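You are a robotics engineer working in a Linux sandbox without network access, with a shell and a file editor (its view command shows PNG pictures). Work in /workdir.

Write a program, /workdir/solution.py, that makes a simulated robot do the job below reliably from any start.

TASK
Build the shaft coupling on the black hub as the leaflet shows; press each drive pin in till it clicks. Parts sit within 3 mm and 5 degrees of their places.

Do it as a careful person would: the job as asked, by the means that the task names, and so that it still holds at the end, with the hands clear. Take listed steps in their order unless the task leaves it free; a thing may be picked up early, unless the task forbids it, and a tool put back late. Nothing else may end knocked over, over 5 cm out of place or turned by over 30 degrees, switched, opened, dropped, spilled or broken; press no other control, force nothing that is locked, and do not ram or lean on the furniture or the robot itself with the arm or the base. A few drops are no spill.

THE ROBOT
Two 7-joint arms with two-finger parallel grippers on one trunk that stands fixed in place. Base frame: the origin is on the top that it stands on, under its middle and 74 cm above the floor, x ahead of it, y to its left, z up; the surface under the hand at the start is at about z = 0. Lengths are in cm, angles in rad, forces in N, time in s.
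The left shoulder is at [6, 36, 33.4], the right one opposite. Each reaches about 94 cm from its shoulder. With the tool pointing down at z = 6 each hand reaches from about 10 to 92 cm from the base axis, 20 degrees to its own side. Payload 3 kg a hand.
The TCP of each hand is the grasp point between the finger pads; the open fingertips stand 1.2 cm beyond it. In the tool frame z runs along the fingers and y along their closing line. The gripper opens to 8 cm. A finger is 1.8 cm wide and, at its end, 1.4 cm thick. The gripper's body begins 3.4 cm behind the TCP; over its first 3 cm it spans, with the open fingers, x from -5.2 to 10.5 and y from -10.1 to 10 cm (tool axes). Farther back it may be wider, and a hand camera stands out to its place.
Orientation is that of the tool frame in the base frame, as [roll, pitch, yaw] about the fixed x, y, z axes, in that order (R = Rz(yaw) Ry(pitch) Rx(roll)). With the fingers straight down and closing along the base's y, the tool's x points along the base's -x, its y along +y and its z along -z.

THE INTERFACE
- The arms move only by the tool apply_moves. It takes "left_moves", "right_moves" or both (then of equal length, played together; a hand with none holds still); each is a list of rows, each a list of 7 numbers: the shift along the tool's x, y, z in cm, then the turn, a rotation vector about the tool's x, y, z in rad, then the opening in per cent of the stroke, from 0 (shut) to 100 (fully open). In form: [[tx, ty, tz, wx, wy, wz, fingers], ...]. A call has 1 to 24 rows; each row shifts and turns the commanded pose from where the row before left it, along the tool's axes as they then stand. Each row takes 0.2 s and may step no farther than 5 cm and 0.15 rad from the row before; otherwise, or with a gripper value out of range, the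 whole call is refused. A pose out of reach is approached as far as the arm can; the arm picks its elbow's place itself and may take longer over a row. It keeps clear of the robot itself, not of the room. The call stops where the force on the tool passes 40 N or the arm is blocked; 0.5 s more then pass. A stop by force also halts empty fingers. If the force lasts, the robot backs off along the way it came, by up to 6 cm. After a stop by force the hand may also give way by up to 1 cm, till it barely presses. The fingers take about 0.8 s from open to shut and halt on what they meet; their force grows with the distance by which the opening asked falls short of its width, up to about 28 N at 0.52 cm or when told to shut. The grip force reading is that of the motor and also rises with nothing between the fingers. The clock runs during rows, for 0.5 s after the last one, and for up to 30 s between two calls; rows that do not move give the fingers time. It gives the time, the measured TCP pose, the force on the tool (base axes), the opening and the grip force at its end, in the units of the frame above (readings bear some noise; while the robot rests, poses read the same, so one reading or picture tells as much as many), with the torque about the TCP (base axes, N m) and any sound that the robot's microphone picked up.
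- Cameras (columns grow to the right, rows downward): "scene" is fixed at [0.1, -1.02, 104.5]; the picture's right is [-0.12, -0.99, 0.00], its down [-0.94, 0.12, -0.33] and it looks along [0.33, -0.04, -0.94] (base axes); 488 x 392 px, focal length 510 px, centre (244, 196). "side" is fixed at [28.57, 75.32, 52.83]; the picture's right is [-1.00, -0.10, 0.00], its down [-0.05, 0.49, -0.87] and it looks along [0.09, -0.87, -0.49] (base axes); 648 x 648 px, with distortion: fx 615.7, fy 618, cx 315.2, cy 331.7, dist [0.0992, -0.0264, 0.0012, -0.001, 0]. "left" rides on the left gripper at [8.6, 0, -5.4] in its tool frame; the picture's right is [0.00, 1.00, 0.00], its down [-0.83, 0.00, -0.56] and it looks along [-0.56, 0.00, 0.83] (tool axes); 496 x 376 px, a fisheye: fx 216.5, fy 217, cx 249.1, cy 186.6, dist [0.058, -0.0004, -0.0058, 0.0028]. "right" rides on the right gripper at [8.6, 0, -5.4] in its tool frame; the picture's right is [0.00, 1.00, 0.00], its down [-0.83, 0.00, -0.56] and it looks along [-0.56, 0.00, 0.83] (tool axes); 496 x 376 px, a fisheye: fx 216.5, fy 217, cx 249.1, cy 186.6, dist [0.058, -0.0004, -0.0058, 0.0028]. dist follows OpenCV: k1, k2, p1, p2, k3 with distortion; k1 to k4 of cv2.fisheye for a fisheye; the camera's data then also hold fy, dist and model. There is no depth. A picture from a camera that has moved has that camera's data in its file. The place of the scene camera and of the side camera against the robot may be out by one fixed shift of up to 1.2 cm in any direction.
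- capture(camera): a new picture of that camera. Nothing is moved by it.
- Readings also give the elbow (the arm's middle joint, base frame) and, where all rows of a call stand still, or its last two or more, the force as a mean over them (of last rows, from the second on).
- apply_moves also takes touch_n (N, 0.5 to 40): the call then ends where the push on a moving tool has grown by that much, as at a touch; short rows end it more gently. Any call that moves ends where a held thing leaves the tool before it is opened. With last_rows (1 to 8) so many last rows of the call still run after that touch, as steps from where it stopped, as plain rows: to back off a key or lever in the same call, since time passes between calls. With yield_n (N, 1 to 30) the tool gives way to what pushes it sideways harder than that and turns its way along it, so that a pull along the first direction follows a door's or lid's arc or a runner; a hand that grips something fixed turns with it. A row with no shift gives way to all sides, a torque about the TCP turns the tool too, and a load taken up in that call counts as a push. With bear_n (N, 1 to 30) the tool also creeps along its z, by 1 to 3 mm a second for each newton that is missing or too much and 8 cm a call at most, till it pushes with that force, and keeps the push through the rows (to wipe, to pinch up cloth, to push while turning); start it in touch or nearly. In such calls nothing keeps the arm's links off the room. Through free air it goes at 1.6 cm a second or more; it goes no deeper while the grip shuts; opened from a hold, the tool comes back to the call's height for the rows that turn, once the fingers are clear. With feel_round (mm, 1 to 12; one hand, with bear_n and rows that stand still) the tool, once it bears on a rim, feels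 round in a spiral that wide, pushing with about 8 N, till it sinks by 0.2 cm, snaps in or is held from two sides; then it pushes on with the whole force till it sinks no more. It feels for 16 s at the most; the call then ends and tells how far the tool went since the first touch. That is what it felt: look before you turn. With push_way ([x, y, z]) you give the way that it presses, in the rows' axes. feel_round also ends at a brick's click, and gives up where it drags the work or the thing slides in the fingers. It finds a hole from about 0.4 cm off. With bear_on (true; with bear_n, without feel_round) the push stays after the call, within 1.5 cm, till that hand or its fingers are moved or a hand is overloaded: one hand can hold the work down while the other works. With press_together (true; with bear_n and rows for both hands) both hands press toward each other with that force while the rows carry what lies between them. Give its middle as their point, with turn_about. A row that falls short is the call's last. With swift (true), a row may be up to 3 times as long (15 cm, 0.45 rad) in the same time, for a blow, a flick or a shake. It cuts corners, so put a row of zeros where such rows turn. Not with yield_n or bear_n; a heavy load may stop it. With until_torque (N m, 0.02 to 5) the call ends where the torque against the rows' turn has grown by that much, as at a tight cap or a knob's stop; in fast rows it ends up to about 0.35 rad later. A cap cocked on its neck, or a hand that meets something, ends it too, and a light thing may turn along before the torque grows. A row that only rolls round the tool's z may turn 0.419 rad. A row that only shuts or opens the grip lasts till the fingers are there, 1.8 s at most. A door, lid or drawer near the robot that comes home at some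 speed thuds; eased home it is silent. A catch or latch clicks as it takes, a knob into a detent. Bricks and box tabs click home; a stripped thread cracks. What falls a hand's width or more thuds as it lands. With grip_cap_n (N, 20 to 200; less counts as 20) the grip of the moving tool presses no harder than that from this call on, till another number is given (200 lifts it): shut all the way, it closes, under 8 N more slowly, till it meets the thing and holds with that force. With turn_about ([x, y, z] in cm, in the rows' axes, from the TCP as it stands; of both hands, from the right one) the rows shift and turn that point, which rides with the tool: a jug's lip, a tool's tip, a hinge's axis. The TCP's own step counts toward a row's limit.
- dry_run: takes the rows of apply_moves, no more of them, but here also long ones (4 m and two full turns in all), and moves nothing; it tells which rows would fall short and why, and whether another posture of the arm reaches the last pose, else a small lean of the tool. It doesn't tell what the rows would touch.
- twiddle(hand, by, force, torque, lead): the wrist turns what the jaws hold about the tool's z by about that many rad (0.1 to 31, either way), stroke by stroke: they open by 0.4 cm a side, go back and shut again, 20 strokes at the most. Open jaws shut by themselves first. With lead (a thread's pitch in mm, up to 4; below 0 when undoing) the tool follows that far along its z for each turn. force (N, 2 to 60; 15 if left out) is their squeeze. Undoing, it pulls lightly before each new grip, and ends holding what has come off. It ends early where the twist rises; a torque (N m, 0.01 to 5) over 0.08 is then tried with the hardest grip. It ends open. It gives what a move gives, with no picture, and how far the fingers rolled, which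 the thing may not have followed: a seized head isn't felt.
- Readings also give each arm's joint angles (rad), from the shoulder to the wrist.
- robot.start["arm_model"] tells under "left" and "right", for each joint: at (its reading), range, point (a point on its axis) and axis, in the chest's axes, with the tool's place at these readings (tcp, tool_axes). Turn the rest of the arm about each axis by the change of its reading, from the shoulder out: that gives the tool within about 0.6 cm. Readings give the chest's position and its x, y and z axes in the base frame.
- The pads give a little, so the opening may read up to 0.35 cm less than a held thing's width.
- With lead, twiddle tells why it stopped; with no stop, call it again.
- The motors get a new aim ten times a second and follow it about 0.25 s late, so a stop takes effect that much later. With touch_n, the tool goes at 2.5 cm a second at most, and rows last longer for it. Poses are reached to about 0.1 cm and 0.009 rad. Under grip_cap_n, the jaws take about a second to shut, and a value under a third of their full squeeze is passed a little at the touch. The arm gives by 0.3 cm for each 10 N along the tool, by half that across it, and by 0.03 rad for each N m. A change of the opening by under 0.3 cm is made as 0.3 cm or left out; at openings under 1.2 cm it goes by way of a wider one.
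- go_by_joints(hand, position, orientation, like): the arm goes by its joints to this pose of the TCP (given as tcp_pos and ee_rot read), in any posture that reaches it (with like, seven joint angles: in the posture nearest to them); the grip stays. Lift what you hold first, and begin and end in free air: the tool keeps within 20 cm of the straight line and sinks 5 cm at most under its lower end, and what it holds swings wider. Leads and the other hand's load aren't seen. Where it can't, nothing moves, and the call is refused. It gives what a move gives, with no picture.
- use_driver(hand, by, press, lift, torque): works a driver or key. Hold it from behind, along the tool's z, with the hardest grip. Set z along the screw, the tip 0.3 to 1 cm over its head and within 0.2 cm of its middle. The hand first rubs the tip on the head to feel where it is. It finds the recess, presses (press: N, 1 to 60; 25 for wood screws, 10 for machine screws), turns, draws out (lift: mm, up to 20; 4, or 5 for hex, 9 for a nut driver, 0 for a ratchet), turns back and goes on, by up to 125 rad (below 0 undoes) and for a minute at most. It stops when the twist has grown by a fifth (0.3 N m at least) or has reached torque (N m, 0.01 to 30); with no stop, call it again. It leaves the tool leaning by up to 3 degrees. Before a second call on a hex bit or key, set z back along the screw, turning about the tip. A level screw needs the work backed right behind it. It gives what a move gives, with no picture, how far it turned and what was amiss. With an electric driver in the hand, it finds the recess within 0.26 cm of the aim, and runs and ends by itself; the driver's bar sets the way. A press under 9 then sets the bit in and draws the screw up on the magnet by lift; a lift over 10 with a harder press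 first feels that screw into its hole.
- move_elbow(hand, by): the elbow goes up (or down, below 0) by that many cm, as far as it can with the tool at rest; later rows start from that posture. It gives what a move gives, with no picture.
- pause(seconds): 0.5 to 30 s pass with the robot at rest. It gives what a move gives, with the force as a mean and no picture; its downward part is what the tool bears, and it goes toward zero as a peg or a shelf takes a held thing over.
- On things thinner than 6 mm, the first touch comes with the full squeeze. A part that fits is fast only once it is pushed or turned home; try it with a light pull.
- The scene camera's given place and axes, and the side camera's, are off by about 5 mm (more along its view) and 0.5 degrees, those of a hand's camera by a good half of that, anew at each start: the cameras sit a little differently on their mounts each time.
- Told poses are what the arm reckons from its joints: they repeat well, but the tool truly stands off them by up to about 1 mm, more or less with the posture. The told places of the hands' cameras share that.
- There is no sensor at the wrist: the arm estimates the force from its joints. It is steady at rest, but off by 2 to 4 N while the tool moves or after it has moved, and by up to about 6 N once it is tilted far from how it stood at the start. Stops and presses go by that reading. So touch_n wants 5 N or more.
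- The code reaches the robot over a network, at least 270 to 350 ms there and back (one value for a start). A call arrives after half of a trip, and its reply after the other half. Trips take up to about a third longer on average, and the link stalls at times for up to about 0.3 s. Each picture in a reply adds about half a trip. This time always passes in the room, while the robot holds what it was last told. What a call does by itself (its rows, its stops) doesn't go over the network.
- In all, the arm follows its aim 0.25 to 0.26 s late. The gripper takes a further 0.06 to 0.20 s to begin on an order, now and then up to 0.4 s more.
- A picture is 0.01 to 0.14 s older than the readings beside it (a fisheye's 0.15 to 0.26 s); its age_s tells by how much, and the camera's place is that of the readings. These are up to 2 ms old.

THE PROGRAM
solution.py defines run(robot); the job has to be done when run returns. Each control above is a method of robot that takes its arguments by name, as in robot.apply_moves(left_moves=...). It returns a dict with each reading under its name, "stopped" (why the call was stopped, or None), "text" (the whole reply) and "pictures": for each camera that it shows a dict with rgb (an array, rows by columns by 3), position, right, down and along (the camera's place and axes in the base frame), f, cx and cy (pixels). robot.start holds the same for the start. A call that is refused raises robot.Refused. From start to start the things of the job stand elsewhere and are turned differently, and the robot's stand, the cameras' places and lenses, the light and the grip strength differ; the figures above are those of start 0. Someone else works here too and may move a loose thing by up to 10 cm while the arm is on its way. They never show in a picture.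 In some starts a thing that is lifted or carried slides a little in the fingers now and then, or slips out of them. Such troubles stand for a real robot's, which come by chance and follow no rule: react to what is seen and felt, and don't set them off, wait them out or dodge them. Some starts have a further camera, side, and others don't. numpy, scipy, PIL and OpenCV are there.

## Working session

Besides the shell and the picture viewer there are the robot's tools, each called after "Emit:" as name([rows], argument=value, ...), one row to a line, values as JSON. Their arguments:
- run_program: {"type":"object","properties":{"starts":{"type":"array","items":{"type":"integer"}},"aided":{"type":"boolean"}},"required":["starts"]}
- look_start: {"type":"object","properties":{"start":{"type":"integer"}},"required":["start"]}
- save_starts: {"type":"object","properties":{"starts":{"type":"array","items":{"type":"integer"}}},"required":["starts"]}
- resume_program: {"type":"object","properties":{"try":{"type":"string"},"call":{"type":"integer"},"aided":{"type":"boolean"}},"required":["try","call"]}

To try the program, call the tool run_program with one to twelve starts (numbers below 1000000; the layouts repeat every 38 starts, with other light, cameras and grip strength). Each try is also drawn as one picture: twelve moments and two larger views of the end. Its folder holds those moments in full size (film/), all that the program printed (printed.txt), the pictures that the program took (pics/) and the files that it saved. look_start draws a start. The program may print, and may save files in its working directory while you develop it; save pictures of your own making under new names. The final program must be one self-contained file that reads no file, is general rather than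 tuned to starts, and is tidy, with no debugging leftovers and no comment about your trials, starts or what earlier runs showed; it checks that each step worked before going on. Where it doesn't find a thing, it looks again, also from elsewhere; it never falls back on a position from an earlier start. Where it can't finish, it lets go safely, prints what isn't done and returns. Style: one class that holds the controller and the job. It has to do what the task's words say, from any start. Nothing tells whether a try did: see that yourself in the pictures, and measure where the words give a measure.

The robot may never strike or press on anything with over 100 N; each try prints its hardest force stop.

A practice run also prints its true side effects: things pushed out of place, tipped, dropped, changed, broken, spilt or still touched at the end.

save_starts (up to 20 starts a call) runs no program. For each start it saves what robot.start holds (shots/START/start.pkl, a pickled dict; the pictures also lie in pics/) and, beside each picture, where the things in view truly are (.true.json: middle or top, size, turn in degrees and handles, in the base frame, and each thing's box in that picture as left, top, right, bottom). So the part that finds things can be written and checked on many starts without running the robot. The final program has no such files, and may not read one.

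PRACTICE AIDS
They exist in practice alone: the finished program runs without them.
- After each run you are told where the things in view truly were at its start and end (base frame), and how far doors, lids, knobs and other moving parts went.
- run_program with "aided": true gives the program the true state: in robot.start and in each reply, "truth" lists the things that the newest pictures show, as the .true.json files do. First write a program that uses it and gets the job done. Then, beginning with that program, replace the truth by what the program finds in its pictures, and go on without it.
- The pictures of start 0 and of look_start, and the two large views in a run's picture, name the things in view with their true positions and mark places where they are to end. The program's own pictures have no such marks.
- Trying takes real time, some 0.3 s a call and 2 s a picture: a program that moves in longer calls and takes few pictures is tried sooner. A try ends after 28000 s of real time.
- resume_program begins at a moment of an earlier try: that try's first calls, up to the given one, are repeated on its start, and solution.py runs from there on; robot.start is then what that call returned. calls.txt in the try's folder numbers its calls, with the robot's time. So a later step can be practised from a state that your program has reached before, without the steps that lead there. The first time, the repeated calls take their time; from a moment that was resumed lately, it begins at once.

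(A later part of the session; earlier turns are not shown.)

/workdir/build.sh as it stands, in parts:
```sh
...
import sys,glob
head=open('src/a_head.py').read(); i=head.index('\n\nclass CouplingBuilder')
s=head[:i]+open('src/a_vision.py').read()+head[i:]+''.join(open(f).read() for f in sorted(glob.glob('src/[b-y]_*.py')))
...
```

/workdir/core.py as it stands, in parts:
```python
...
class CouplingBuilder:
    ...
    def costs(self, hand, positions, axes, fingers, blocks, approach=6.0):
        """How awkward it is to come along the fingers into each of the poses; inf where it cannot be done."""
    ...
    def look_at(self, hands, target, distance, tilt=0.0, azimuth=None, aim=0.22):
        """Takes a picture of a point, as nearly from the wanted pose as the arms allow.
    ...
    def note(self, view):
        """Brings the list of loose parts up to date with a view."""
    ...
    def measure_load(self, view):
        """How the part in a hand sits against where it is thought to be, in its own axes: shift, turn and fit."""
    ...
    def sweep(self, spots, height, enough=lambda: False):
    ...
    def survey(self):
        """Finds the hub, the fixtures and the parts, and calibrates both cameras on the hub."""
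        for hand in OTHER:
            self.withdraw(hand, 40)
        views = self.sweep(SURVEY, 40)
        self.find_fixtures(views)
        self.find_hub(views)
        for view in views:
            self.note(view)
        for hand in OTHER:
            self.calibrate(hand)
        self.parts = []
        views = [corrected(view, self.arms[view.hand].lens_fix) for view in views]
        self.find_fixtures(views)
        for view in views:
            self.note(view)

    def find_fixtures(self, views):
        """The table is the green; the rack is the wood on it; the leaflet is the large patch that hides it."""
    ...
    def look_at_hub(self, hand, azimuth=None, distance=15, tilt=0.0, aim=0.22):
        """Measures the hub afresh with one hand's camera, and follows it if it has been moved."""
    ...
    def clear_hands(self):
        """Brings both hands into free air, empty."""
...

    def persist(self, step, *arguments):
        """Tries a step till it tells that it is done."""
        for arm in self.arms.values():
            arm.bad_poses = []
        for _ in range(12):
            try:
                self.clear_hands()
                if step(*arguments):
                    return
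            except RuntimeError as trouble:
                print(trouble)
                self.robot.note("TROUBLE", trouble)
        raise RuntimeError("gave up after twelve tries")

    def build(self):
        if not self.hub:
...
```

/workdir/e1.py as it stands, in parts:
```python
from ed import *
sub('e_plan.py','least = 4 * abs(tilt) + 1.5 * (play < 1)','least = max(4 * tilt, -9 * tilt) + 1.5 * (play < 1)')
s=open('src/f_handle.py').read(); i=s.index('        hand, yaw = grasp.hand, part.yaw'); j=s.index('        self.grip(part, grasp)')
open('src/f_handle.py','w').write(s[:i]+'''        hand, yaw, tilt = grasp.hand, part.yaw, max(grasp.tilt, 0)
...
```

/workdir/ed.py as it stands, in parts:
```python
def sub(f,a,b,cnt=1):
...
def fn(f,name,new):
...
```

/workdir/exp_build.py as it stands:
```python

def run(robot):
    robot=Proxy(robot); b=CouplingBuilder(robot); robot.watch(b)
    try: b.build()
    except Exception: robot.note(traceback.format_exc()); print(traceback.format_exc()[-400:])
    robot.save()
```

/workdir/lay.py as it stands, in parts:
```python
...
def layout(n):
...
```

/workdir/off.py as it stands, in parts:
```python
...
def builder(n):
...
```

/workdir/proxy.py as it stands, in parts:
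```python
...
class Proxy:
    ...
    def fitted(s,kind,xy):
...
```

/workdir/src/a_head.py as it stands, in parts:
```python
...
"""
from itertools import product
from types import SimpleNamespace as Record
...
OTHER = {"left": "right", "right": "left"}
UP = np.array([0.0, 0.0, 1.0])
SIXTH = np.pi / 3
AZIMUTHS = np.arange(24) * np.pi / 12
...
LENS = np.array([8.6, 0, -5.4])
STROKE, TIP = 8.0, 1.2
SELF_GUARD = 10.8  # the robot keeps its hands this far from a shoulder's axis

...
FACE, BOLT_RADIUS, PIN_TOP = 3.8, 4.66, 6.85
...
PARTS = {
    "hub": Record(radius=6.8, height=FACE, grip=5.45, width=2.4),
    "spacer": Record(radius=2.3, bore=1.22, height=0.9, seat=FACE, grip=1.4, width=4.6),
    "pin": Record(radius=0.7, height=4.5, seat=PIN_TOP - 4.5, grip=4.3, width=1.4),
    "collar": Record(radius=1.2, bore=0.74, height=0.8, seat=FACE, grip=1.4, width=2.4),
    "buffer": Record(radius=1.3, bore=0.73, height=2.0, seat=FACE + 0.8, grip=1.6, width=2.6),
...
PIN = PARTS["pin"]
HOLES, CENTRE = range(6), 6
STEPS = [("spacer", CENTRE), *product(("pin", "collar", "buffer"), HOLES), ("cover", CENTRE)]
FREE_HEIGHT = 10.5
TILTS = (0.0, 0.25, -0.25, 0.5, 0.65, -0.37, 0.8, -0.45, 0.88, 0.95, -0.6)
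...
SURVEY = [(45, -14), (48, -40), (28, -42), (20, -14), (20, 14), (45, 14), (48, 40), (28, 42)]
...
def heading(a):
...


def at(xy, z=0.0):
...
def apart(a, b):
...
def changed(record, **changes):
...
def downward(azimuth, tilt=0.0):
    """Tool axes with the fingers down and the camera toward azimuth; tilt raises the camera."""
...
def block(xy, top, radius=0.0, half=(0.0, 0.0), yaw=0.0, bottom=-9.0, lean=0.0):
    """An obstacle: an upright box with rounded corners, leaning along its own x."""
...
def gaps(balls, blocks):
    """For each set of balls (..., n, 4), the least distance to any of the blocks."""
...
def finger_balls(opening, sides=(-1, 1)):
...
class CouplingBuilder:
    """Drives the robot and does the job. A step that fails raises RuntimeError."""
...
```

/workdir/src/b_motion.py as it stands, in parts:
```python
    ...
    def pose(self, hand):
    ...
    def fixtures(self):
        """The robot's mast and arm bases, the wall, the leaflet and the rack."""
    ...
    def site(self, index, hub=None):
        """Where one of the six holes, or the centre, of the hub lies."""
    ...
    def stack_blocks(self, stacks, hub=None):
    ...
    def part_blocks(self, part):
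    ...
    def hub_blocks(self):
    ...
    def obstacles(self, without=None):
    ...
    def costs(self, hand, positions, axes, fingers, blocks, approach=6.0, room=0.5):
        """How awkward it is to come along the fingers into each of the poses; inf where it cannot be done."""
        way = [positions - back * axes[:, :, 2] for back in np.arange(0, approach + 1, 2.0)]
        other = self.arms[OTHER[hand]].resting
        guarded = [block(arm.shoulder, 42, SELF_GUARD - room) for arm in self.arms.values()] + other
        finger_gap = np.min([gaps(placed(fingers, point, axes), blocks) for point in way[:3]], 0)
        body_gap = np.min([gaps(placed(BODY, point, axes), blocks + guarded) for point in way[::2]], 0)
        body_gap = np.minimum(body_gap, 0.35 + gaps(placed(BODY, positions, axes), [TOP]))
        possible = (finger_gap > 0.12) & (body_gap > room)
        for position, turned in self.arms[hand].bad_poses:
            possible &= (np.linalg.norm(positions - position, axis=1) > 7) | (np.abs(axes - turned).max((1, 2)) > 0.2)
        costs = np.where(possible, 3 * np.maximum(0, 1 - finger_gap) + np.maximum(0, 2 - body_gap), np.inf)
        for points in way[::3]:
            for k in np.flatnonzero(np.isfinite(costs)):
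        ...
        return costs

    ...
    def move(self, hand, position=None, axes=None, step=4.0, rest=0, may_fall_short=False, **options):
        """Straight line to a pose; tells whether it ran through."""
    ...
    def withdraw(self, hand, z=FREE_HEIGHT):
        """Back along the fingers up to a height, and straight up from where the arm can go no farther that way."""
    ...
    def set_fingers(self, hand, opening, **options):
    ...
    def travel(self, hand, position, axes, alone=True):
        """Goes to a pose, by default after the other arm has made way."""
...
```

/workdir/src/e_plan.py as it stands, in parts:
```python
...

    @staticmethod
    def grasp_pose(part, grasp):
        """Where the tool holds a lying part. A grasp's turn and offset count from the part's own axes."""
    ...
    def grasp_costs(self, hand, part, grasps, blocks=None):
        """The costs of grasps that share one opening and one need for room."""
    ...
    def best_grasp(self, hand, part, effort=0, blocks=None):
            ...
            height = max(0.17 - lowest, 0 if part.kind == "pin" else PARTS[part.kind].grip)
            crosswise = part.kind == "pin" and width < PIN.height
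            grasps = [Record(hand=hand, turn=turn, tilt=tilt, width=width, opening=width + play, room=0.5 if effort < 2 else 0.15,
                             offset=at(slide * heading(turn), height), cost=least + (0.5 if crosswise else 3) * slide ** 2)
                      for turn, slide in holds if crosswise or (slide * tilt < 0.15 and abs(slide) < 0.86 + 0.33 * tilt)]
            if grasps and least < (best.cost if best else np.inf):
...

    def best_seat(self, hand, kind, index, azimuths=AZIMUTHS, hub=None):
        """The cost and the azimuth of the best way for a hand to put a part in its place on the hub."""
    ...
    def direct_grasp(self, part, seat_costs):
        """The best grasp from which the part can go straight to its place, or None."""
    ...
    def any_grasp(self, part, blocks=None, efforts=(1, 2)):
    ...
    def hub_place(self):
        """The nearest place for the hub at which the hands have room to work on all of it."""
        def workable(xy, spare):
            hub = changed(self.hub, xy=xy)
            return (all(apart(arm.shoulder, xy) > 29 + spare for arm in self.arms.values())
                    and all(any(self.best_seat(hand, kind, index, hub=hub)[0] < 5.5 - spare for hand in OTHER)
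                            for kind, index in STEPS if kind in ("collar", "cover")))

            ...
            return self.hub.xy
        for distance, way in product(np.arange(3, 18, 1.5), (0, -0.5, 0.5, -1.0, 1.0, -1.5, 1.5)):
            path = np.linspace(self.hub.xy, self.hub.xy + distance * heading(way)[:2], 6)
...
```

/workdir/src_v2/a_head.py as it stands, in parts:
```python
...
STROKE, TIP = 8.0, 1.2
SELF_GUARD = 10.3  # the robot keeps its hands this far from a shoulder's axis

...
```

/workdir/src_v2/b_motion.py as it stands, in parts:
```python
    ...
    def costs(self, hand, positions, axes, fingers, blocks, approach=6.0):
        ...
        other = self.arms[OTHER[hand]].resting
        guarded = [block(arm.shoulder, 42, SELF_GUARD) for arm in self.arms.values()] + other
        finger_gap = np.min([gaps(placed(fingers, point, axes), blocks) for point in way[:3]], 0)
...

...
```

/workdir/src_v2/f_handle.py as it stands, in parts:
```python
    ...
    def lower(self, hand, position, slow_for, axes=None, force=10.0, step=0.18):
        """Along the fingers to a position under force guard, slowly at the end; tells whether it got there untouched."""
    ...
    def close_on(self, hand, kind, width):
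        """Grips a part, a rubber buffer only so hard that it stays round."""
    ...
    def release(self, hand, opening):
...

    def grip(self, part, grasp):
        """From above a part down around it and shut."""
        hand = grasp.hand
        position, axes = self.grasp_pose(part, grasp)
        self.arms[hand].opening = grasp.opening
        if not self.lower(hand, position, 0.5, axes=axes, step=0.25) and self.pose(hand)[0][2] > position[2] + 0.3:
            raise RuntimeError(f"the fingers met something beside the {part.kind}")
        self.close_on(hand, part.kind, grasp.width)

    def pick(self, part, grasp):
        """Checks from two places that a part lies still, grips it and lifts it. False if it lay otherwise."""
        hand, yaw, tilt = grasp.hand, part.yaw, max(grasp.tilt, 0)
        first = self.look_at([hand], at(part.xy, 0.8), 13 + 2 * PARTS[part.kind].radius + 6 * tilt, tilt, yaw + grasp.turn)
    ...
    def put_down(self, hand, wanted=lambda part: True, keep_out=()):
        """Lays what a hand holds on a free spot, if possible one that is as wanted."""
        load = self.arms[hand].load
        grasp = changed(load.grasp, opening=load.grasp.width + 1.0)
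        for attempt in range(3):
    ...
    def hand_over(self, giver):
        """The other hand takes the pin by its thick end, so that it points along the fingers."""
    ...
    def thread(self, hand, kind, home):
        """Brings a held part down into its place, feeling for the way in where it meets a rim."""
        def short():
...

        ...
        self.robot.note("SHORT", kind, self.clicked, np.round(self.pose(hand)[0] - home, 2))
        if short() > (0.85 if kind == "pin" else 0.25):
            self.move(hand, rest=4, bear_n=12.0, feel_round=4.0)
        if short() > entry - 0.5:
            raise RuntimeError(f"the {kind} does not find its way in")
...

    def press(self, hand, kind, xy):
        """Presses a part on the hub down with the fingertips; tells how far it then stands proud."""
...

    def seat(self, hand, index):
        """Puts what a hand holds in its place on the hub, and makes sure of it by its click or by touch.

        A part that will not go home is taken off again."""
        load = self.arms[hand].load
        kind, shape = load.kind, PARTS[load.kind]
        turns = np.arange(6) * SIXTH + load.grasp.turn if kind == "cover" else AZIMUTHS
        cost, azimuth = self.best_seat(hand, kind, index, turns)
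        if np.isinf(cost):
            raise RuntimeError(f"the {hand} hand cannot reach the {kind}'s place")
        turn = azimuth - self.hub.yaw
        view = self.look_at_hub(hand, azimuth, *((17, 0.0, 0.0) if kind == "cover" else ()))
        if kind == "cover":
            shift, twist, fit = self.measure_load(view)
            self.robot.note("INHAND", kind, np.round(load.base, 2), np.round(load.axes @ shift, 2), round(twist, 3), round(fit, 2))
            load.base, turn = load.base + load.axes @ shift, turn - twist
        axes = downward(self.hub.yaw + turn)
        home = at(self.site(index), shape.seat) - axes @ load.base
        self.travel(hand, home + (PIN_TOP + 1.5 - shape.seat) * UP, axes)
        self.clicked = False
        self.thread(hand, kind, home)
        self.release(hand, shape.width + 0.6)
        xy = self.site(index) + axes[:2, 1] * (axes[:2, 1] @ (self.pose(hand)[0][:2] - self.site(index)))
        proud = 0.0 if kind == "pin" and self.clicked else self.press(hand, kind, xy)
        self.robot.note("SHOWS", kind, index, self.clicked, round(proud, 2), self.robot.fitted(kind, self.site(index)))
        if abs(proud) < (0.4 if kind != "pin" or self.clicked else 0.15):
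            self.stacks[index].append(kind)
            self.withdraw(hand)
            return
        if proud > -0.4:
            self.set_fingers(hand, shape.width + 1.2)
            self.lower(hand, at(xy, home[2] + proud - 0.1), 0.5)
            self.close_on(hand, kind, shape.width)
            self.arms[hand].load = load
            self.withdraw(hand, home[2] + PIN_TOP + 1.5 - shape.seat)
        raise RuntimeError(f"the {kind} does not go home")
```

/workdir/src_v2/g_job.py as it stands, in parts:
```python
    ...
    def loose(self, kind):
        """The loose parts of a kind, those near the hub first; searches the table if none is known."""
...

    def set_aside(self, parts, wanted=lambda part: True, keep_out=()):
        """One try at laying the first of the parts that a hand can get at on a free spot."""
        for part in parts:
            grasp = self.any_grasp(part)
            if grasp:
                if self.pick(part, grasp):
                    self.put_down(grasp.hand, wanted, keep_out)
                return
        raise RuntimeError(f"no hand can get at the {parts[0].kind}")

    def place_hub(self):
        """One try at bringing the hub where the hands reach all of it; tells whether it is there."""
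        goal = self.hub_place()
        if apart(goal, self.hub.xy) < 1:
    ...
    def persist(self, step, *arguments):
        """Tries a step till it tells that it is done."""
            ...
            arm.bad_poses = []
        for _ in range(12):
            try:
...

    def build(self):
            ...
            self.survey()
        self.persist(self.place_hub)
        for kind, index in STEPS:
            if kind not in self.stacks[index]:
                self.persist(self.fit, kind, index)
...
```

```bash
cd /workdir; cat > t.py <<'E'
from ed import *
sub('e_plan.py','''            crosswise = part.kind == "pin" and width < PIN.height
''','''            farthest = np.inf if part.kind == "pin" and width < PIN.height else 0.86 + 0.33 * abs(tilt)
''')
sub('e_plan.py','cost=least + (0.5 if crosswise else 3) * slide ** 2)','cost=least + 0.5 * effort ** 2 * abs(slide))')
sub('e_plan.py','if crosswise or (slide * tilt < 0.15 and abs(slide) < 0.86 + 0.33 * tilt)]','if slide * tilt < 0.15 and abs(slide) < farthest]')
sub('e_plan.py','''    @staticmethod
    def span(part):''','''    def blockers(self, part):
        """The loose parts that keep the hands from a part."""
        grasp = self.any_grasp(part, self.fixtures() + self.hub_blocks())
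        return [other for other in self.parts if grasp and other is not part
                and np.isinf(self.grasp_costs(grasp.hand, part, [grasp], self.part_blocks(other))[0])]

    @staticmethod
    def span(part):''')
sub('e_plan.py','''            return (all(apart(arm.shoulder, xy) > 29 + spare for arm in self.arms.values())
''','''            return (np.hypot(*xy) > 21 + spare and all(apart(arm.shoulder, xy) > 29 + spare for arm in self.arms.values())
''')
sub('e_plan.py','np.arange(3, 18, 1.5)','np.arange(2, 18, 1.0)')
sub('f_handle.py','grasp = changed(load.grasp, opening=load.grasp.width + 1.0)','grasp = changed(load.grasp, opening=load.grasp.width + 1.0, room=0.5)')
sub('f_handle.py','''        if short() > (0.85 if kind == "pin" else 0.25):
            self.move(hand, rest=4, bear_n=12.0, feel_round=4.0)
''','''        for _ in range(2):
            if short() > (0.85 if kind == "pin" else 0.25):
                self.move(hand, rest=4, bear_n=12.0, feel_round=4.0)
''')
fn('f_handle.py','seat','''
    def seat(self, hand, index):
        """Puts what a hand holds in its place on the hub."""
        load = self.arms[hand].load
        kind, shape = load.kind, PARTS[load.kind]
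        turns = np.arange(6) * SIXTH + load.grasp.turn if kind == "cover" else AZIMUTHS
        cost, azimuth = self.best_seat(hand, kind, index, turns)
        if np.isinf(cost):
            raise RuntimeError(f"the {hand} hand cannot reach the {kind}'s place")
        turn = azimuth - self.hub.yaw
        view = self.look_at_hub(hand, azimuth, *((17, 0.0, 0.0) if kind == "cover" else ()))
        if kind == "cover":
            shift, twist, fit = self.measure_load(view)
            self.robot.note("INHAND", kind, np.round(load.base, 2), np.round(load.axes @ shift, 2), round(twist, 3), round(fit, 2))
            load.base, turn = load.base + load.axes @ shift, turn - twist
        axes = downward(self.hub.yaw + turn)
        home = at(self.site(index), shape.seat) - axes @ load.base
        self.unchecked = Record(hand=hand, load=load, turn=turn)
        self.travel(hand, home + (PIN_TOP + 1.5 - shape.seat) * UP, axes)
        self.clicked = False
        self.thread(hand, kind, home)
        self.release(hand, shape.width + 0.6)
        self.check_seat(index)

    def check_seat(self, index):
        """Makes sure of the part under the hand by its click or by touch. One that stays proud is taken off again."""
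        hand, load = self.unchecked.hand, self.unchecked.load
        kind, shape = load.kind, PARTS[load.kind]
        position, axes = self.pose(hand)
        xy = self.site(index) + axes[:2, 1] * (axes[:2, 1] @ (position[:2] - self.site(index)))
        proud = 0.0 if kind == "pin" and self.clicked else self.press(hand, kind, xy)
        self.robot.note("SHOWS", kind, index, self.clicked, round(proud, 2), self.robot.fitted(kind, self.site(index)))
        if abs(proud) < (0.4 if kind != "pin" or self.clicked else 0.15):
            self.stacks[index].append(kind)
        elif proud > 0:
            self.set_fingers(hand, shape.width + 1.2)
            self.lower(hand, at(xy, shape.seat + shape.grip + proud - 0.1), 0.5)
            self.close_on(hand, kind, shape.width)
            self.arms[hand].load = load
            self.withdraw(hand, PIN_TOP + 1.5 + shape.grip)
            raise RuntimeError(f"the {kind} does not go home")
        self.unchecked = None
        self.withdraw(hand)

    def check_again(self, index):
        """Comes back to a place on the hub after trouble there, to feel whether the part has stayed."""
        hand, shape = self.unchecked.hand, PARTS[self.unchecked.load.kind]
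        self.look_at_hub(hand, self.hub.yaw + self.unchecked.turn, 18)
        self.travel(hand, at(self.site(index), PIN_TOP + 2.5 + shape.grip), downward(self.hub.yaw + self.unchecked.turn))
        self.clicked = False
        self.check_seat(index)
''')
fn('g_job.py','set_aside','''
    def set_aside(self, parts, wanted=lambda part: True, keep_out=()):
        """One try at laying the first of the parts that a hand can get at on a free spot, or else one in the way."""
        for part in chain(parts, chain.from_iterable(map(self.blockers, parts))):
            grasp = self.any_grasp(part)
            if grasp:
                if self.pick(part, grasp):
                    self.put_down(grasp.hand, wanted, keep_out)
                return
        for part in parts:
            self.note(self.look_at(OTHER, at(part.xy), 20))
        raise RuntimeError(f"no hand can get at the {parts[0].kind}")
''')
sub('a_head.py','from itertools import product','from itertools import chain, product')
fn('g_job.py','fit','''
    def make_room(self):
        """One try at laying aside a part that the pins on the hub would hem in; tells whether there is none."""
        built = self.fixtures() + self.part_blocks(self.hub) + self.stack_blocks([["pin"] for _ in HOLES])
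        hemmed = [part for part in self.parts if not self.any_grasp(part, built, [1]) and self.any_grasp(part)]
        if hemmed:
            self.set_aside(hemmed)
        return not hemmed

    def fetch(self, kind, index):
        """Brings a part to its place. One that lies badly for that is only laid better."""
        seat_costs = {hand: self.best_seat(hand, kind, index)[0] for hand in OTHER}
        if np.isinf(min(seat_costs.values())):
            raise RuntimeError(f"no hand reaches the {kind}'s place")
        parts = self.loose(kind)
        for part in parts:
            grasp = self.direct_grasp(part, seat_costs)
            if grasp:
                if self.pick(part, grasp):
                    self.seat(self.hand_over(grasp.hand) if kind == "pin" else grasp.hand, index)
                return
        self.set_aside(parts, lambda laid: self.direct_grasp(laid, seat_costs))

    def fit(self, kind, index):
        """One try at fitting a part; tells whether it is fitted."""
        if self.unchecked:
            self.check_again(index)
        else:
            self.fetch(kind, index)
        return kind in self.stacks[index]
''')
sub('g_job.py','''        self.persist(self.place_hub)
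''','''        self.persist(self.place_hub)
        self.persist(self.make_room)
''')
sub('g_job.py','for _ in range(12):','for _ in range(16):')
sub('g_job.py','twelve','sixteen')
E
python3 t.py; ./build.sh; cat > t.py <<'E'
from lay import *
import sys
for n in range(int(sys.argv[1]),38,2):
    b=layout(n); out=[]; t=time.time()
    if n==6: b.leaflet=block((76,.7),27,half=(20,21.5),lean=.5)
    if n==7: b.leaflet=block((76.8,-5.8),27,half=(20,21.7),lean=.5)
    old=b.hub.xy; b.hub.xy=b.hub_place()
    worst=max(min(b.best_seat(h,k,i)[0] for h in OTHER) for k,i in STEPS)
    for p in b.parts:
        if b.any_grasp(p,None,[1]) or apart(p.xy,b.hub.xy)<9: continue
        g=b.any_grasp(p)
        out.append(f"{p.kind}({p.xy[0]:.1f},{p.xy[1]:.1f}) "+(f"{g.hand} t{g.tilt} {g.offset.round(2)}" if g else 'NONE'))
    print(n,old,b.hub.xy if apart(old,b.hub.xy) else '',round(worst,1),out,round(time.time()-t),flush=True)
E
(python3 t.py 0 > v/o0.txt & python3 t.py 1 > v/o1.txt; wait); sort -n v/o0.txt v/o1.txt
```

```text
0 [27.9 -8.6]  2.4 [] 7
1 [17.7 14.2] [20.942  9.151] 2.4 [] 9
2 [31.7 -9.2]  2.3 [] 7
3 [14.8  1.9] [22.8  1.9] 2.4 [] 9
4 [29.   5.4]  2.3 [] 7
5 [27. 12.]  2.3 ['spacer(20.6,35.6) right t-0.37 [ 0.84 -0.11  1.61]'] 12
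6 [33.1  2.4]  2.5 [] 7
7 [31.8 -0.7]  2.4 [] 6
8 [20.6 12. ] [21.681 10.317] 2.3 [] 7
9 [16.6 19.1] [22.543  9.844] 2.4 [] 6
10 [32.9  0.2]  2.4 [] 7
11 [16.9  0.9] [22.9  0.9] 2.7 [] 7
12 [33.4 10.7]  2.3 [] 8
13 [16.1  8.6] [21.1  8.6] 2.4 [] 7
14 [15.6 -0.3] [22.6 -0.3] 2.4 [] 6
15 [19.3  2.6] [22.3  2.6] 2.9 [] 8
16 [32. -3.]  2.3 [] 7
17 [32.  2.]  2.5 [] 7
18 [24.4  2.5]  2.5 [] 7
19 [13.9  2.7] [21.9  2.7] 2.4 [] 9
20 [31.2 -8. ]  2.3 [] 5
21 [32.  2.]  2.5 [] 7
22 [21.7  6.7]  2.5 [] 9
23 [29.3 11.3]  2.3 [] 9
24 [32.1 11.4]  2.3 [] 7
25 [ 24.6 -10.6]  2.3 [] 7
26 [ 35.5 -10.3]  2.3 [] 6
27 [26.2  6.6]  2.4 [] 7
28 [18.7  5.4] [21.7  5.4] 2.9 ['collar(16.7,34.3) NONE'] 13
29 [31.8  2.9]  2.5 [] 7
30 [34.7  0.7]  2.4 [] 6
31 [28.4 -3.2]  2.4 [] 6
32 [32.8  0.1]  2.4 [] 6
33 [32.9 -0.4]  2.3 [] 7
34 [25.  10.3]  2.3 [] 9
35 [22.9  0.2]  2.4 [] 8
36 [29.8  9. ]  2.3 [] 8
37 [25.3  1.9]  2.4 [] 8
```

```bash
cd /workdir; cat > t.py <<'E'
from ed import *
sub('a_head.py','SELF_GUARD = 10.8  #','SELF_GUARD = 10.3  #')
sub('b_motion.py','SELF_GUARD - room)','SELF_GUARD)')
fn('f_handle.py','lower','''
    def lower(self, hand, position, slow_for, axes=None, force=10.0, step=0.18, **options):
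        """Along the fingers to a position under force guard, slowly at the end; tells whether it got there untouched."""
        axes = self.arms[hand].aim[1] if axes is None else axes
        return (self.move(hand, position - slow_for * axes[:, 2], axes, step=0.5, touch_n=10.0, **options)
                and self.move(hand, position, step=step, touch_n=force, **options))
''')
fn('f_handle.py','grip','''
    def grip(self, part, grasp):
        """From above a part down around it and shut."""
        hand = grasp.hand
        position, axes = self.grasp_pose(part, grasp)
        self.arms[hand].opening = grasp.opening
        arrived = self.lower(hand, position, 0.5, axes=axes, step=0.25, may_fall_short=True)
        if not arrived and np.linalg.norm(self.pose(hand)[0] - position) > 0.4:
            self.arms[hand].bad_poses.append((position, axes))
            raise RuntimeError(f"the fingers do not get down beside the {part.kind}")
        self.close_on(hand, part.kind, grasp.width)
''')
E
python3 t.py; ./build.sh; cat > t.py <<'E'
from lay import *
import sys
rng=np.random.default_rng(int(sys.argv[1]))
b=layout(28); b.hub.xy=np.array([21.7,5.4]); p=min(b.parts,key=lambda p:apart(p.xy,(16.7,34.3))); print(b.any_grasp(p))
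res=[]
for n in (2,5,27):
  b=layout(n); b.parts=[]; c=np.array(b.rack[0][:2]); k=0
  while k<14:
    p=Record(kind='pin',xy=c+rng.uniform(-1,1,2)*[8,12],yaw=rng.uniform(0,6.28))
    ball=np.array([np.r_[p.xy+s*heading(p.yaw)[:2],.7,.7 if s<.75 else .5] for s in np.linspace(-1.6,1.8,8)])
    g=gaps(ball,b.rack)
    if not -.1<g<.6 or gaps(ball,b.obstacles())<g: continue
    k+=1; G=b.any_grasp(p)
    print(n,(p.xy-c).round(1),round(np.degrees(p.yaw)),'gap %.2f'%g,(G.hand,G.width,G.tilt,round(G.turn,2),G.offset.round(2).tolist(),G.room) if G else 'NONE',flush=True)
E
(python3 t.py 0 > v/o0.txt & python3 t.py 1 > v/o1.txt; wait); head -1 v/o0.txt; cat v/o0.txt v/o1.txt | grep -c . ; cat v/o0.txt v/o1.txt | grep "NONE\|0.15)" | sed 's/np.float64//g'
```

```text
namespace(hand='right', turn=np.float64(1.832595714594046), tilt=0.95, width=2.4, opening=3.9, room=0.15, offset=array([ 0.298, -1.111,  1.743]), cost=np.float64(8.138558203631412))
86
2 [5.  1.5] 104 gap 0.03 ('right', 4.5, 0.0, -1.87, [-0.25, -0.81, 1.37], 0.15)
2 [ 5.4 -2.8] 117 gap 0.04 ('right', 4.5, 0.0, 1.27, [-0.25, -0.81, 1.37], 0.15)
2 [3.3 7.7] 353 gap 0.07 ('right', 4.5, 0.0, -1.87, [0.25, 0.81, 1.37], 0.15)
5 [-5.6  2.2] 251 gap 0.33 ('right', 4.5, -0.25, 1.87, [0.16, -0.53, 1.56], 0.15)
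5 [-6.3 -1.1] 142 gap 0.32 ('right', 1.4, -0.25, 3.29, [0.49, 0.07, 1.56], 0.15)
5 [-6.7 -4.2] 334 gap 0.55 ('right', 1.4, 0.0, 0.15, [0.49, 0.07, 1.37], 0.15)
5 [-6.1 -1.8] 224 gap 0.25 NONE
27 [-5.1  6.8] 98 gap 0.16 ('right', 4.5, -0.25, -1.87, [0.16, 0.53, 1.56], 0.15)
27 [ 5.4 -2.7] 293 gap 0.12 ('right', 4.5, 0.0, 1.27, [0.25, 0.81, 1.37], 0.15)
2 [-5.4 -3. ] 114 gap 0.02 ('right', 4.5, 0.0, 1.27, [0.25, 0.81, 1.37], 0.15)
5 [ 5.  -0.8] 98 gap 0.26 ('right', 4.5, 0.0, 1.42, [-0.13, -0.84, 1.37], 0.15)
5 [-5.2  7.7] 108 gap -0.03 NONE
27 [-5.9 -0.4] 129 gap 0.17 ('right', 4.5, 0.0, 1.27, [0.25, 0.81, 1.37], 0.15)
27 [-6.2 -1.3] 39 gap 0.34 NONE
27 [-5.7  2.3] 295 gap 0.48 ('right', 4.5, -0.25, 1.27, [-0.16, -0.53, 1.56], 0.15)
27 [-5.9  4.2] 236 gap 0.31 ('right', 4.5, -0.25, 1.87, [0.16, -0.53, 1.56], 0.15)
27 [-4.8  3.6] 96 gap -0.06 ('right', 4.5, -0.25, -1.72, [0.08, 0.54, 1.56], 0.15)
```

```bash
cd /workdir; cat > t.py <<'E'
from ed import *
fn('g_job.py','persist','''
    def persist(self, step, *arguments):
        """Tries a step till it tells that it is done."""
        for arm in self.arms.values():
            arm.bad_poses = []
        for _ in range(TRIES):
            try:
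                self.clear_hands()
                if step(*arguments):
                    return
            except (RuntimeError, self.robot.Refused) as trouble:
                print(f"Trouble: {trouble}")
                self.robot.note("TROUBLE", trouble)
        raise RuntimeError(f"{step.__name__} fails {TRIES} times over")
''')
fn('g_job.py','build','''
    def stand_down(self):
        """Leaves both hands empty and clear of the work, as far as that can be done."""
        for step, *arguments in ((self.clear_hands,), *product((self.let_go, self.park), OTHER)):
            try:
                step(*arguments)
            except (RuntimeError, self.robot.Refused) as trouble:
                print(f"Trouble: {trouble}")

    def let_go(self, hand):
        """Sets a part that is still held down on whatever lies below."""
        load = self.arms[hand].load
        if load:
            self.move(hand, at(self.pose(hand)[0]), step=0.3, touch_n=7.0, may_fall_short=True)
            self.release(hand, load.grasp.width + 1.0)
            self.withdraw(hand, self.pose(hand)[0][2] + 8)

    def build(self):
        try:
            for step in (self.survey, self.place_hub, self.make_room):
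                self.persist(step)
            for kind, index in STEPS:
                self.persist(self.fit, kind, index)
        except RuntimeError as trouble:
            print(f"Giving up: {trouble}")
        self.stand_down()
        missing = [kind for kind, index in STEPS if kind not in self.stacks[index]]
        print("Not fitted: " + ", ".join(missing) if missing else "The coupling is built.")
''')
sub('a_head.py','FREE_HEIGHT = 10.5','TRIES = 16\nFREE_HEIGHT = 10.5')
sub('d_survey.py','''        self.find_fixtures(views)
        for view in views:
            self.note(view)

''','''        self.find_fixtures(views)
        for view in views:
            self.note(view)
        return True

''')
sub('d_survey.py','''        views = self.sweep(SURVEY, 40)
''','''        views = self.sweep(SURVEY, 40)
        if len(views) < len(SURVEY) - 2:
            raise RuntimeError("the hands cannot look over the whole table")
''')
E
python3 t.py
cat > final.sh <<'E'
#!/bin/bash
# final.sh: the tidy solution.py, without the logging calls
cd /workdir; ./build.sh
grep -v 'self.robot.note(' core.py > solution.py
printf '\n\ndef run(robot):\n    CouplingBuilder(robot).build()\n' >> solution.py
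python3 -c "import solution"
E
chmod +x final.sh; ./final.sh; cp exp_build.py exp.py; ./build.sh proxy.py exp.py; python3 -m pyflakes core.py 2>&1 | head; cat > t.py <<'E'
from off import *
for n in range(0,38,3):
    b=builder(n); r=[]
    for spot in SURVEY:
        ok=None
        for more_tilt, farther in ((0, 1), (0, 1.3), (0.3, 1.1)):
            axes, angle = downward(AZIMUTHS, .55 + more_tilt), max(.55, 0.55 * (.55 + more_tilt))
            P = at(spot) - axes @ (LENS + 40 * farther * np.array([-np.sin(angle), 0, np.cos(angle)]))
            c=min(b.costs(h,P,axes,finger_balls(8)+[0,0,0,1],b.obstacles(),approach=0).min() for h in OTHER)
            if np.isfinite(c): ok=(more_tilt,farther,round(c,1)); break
        r.append(ok)
    print(n,r if n==0 else [o[2] for o in r], b.pose('left')[0],b.pose('right')[0])
E
python3 t.py | sed 's/np.float64//g'
```

```text
python3.13: No module named pyflakes
0 [(0, 1, (0.0)), (0, 1, (0.0)), (0, 1, (0.1)), (0, 1, (0.0)), (0, 1, (0.0)), (0, 1, (0.0)), (0, 1, (0.0)), (0, 1, (0.1))] [65.6   8.86 27.69] [ 46.27 -34.15  26.66]
3 [(0.0), (0.0), (0.1), (0.0), (0.0), (0.0), (0.0), (0.1)] [61.78 20.64 25.65] [ 60.76 -26.9   35.31]
6 [(0.0), (0.0), (0.1), (0.0), (0.0), (0.0), (0.0), (0.1)] [55.2  25.72 28.57] [ 58.14 -23.64  30.65]
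9 [(0.0), (0.0), (0.1), (0.0), (0.0), (0.0), (0.0), (0.1)] [50.94 32.14 26.1 ] [ 59.16 -24.45  33.79]
12 [(0.0), (0.0), (0.1), (0.0), (0.0), (0.0), (0.0), (0.1)] [51.43 21.98 26.33] [ 52.6  -20.48  26.62]
15 [(0.0), (0.0), (0.1), (0.0), (0.0), (0.0), (0.0), (0.1)] [63.07 30.18 28.58] [ 64.82 -16.22  28.62]
18 [(0.0), (0.0), (0.1), (0.0), (0.0), (0.0), (0.0), (0.1)] [61.08 21.9  35.48] [ 52.4  -28.26  28.13]
21 [(0.0), (0.0), (0.1), (0.0), (0.0), (0.0), (0.0), (0.1)] [57.85 13.35 27.78] [ 44.79 -31.04  28.52]
24 [(0.0), (0.0), (0.1), (0.0), (0.0), (0.0), (0.0), (0.1)] [49.33 29.19 29.29] [ 64.41 -22.79  26.16]
27 [(0.0), (0.0), (0.1), (0.0), (0.0), (0.0), (0.0), (0.1)] [61.89 19.67 27.7 ] [ 53.72 -24.72  28.52]
30 [(0.0), (0.0), (0.1), (0.0), (0.0), (0.0), (0.0), (0.1)] [49.55 28.25 33.82] [ 57.49 -15.85  29.39]
33 [(0.0), (0.0), (0.1), (0.0), (0.0), (0.0), (0.0), (0.1)] [52.84 34.84 25.64] [ 53.29 -17.11  26.71]
36 [(0.0), (0.0), (0.1), (0.0), (0.0), (0.0), (0.0), (0.1)] [56.68 37.07 32.01] [56.59 -7.16 36.34]
```

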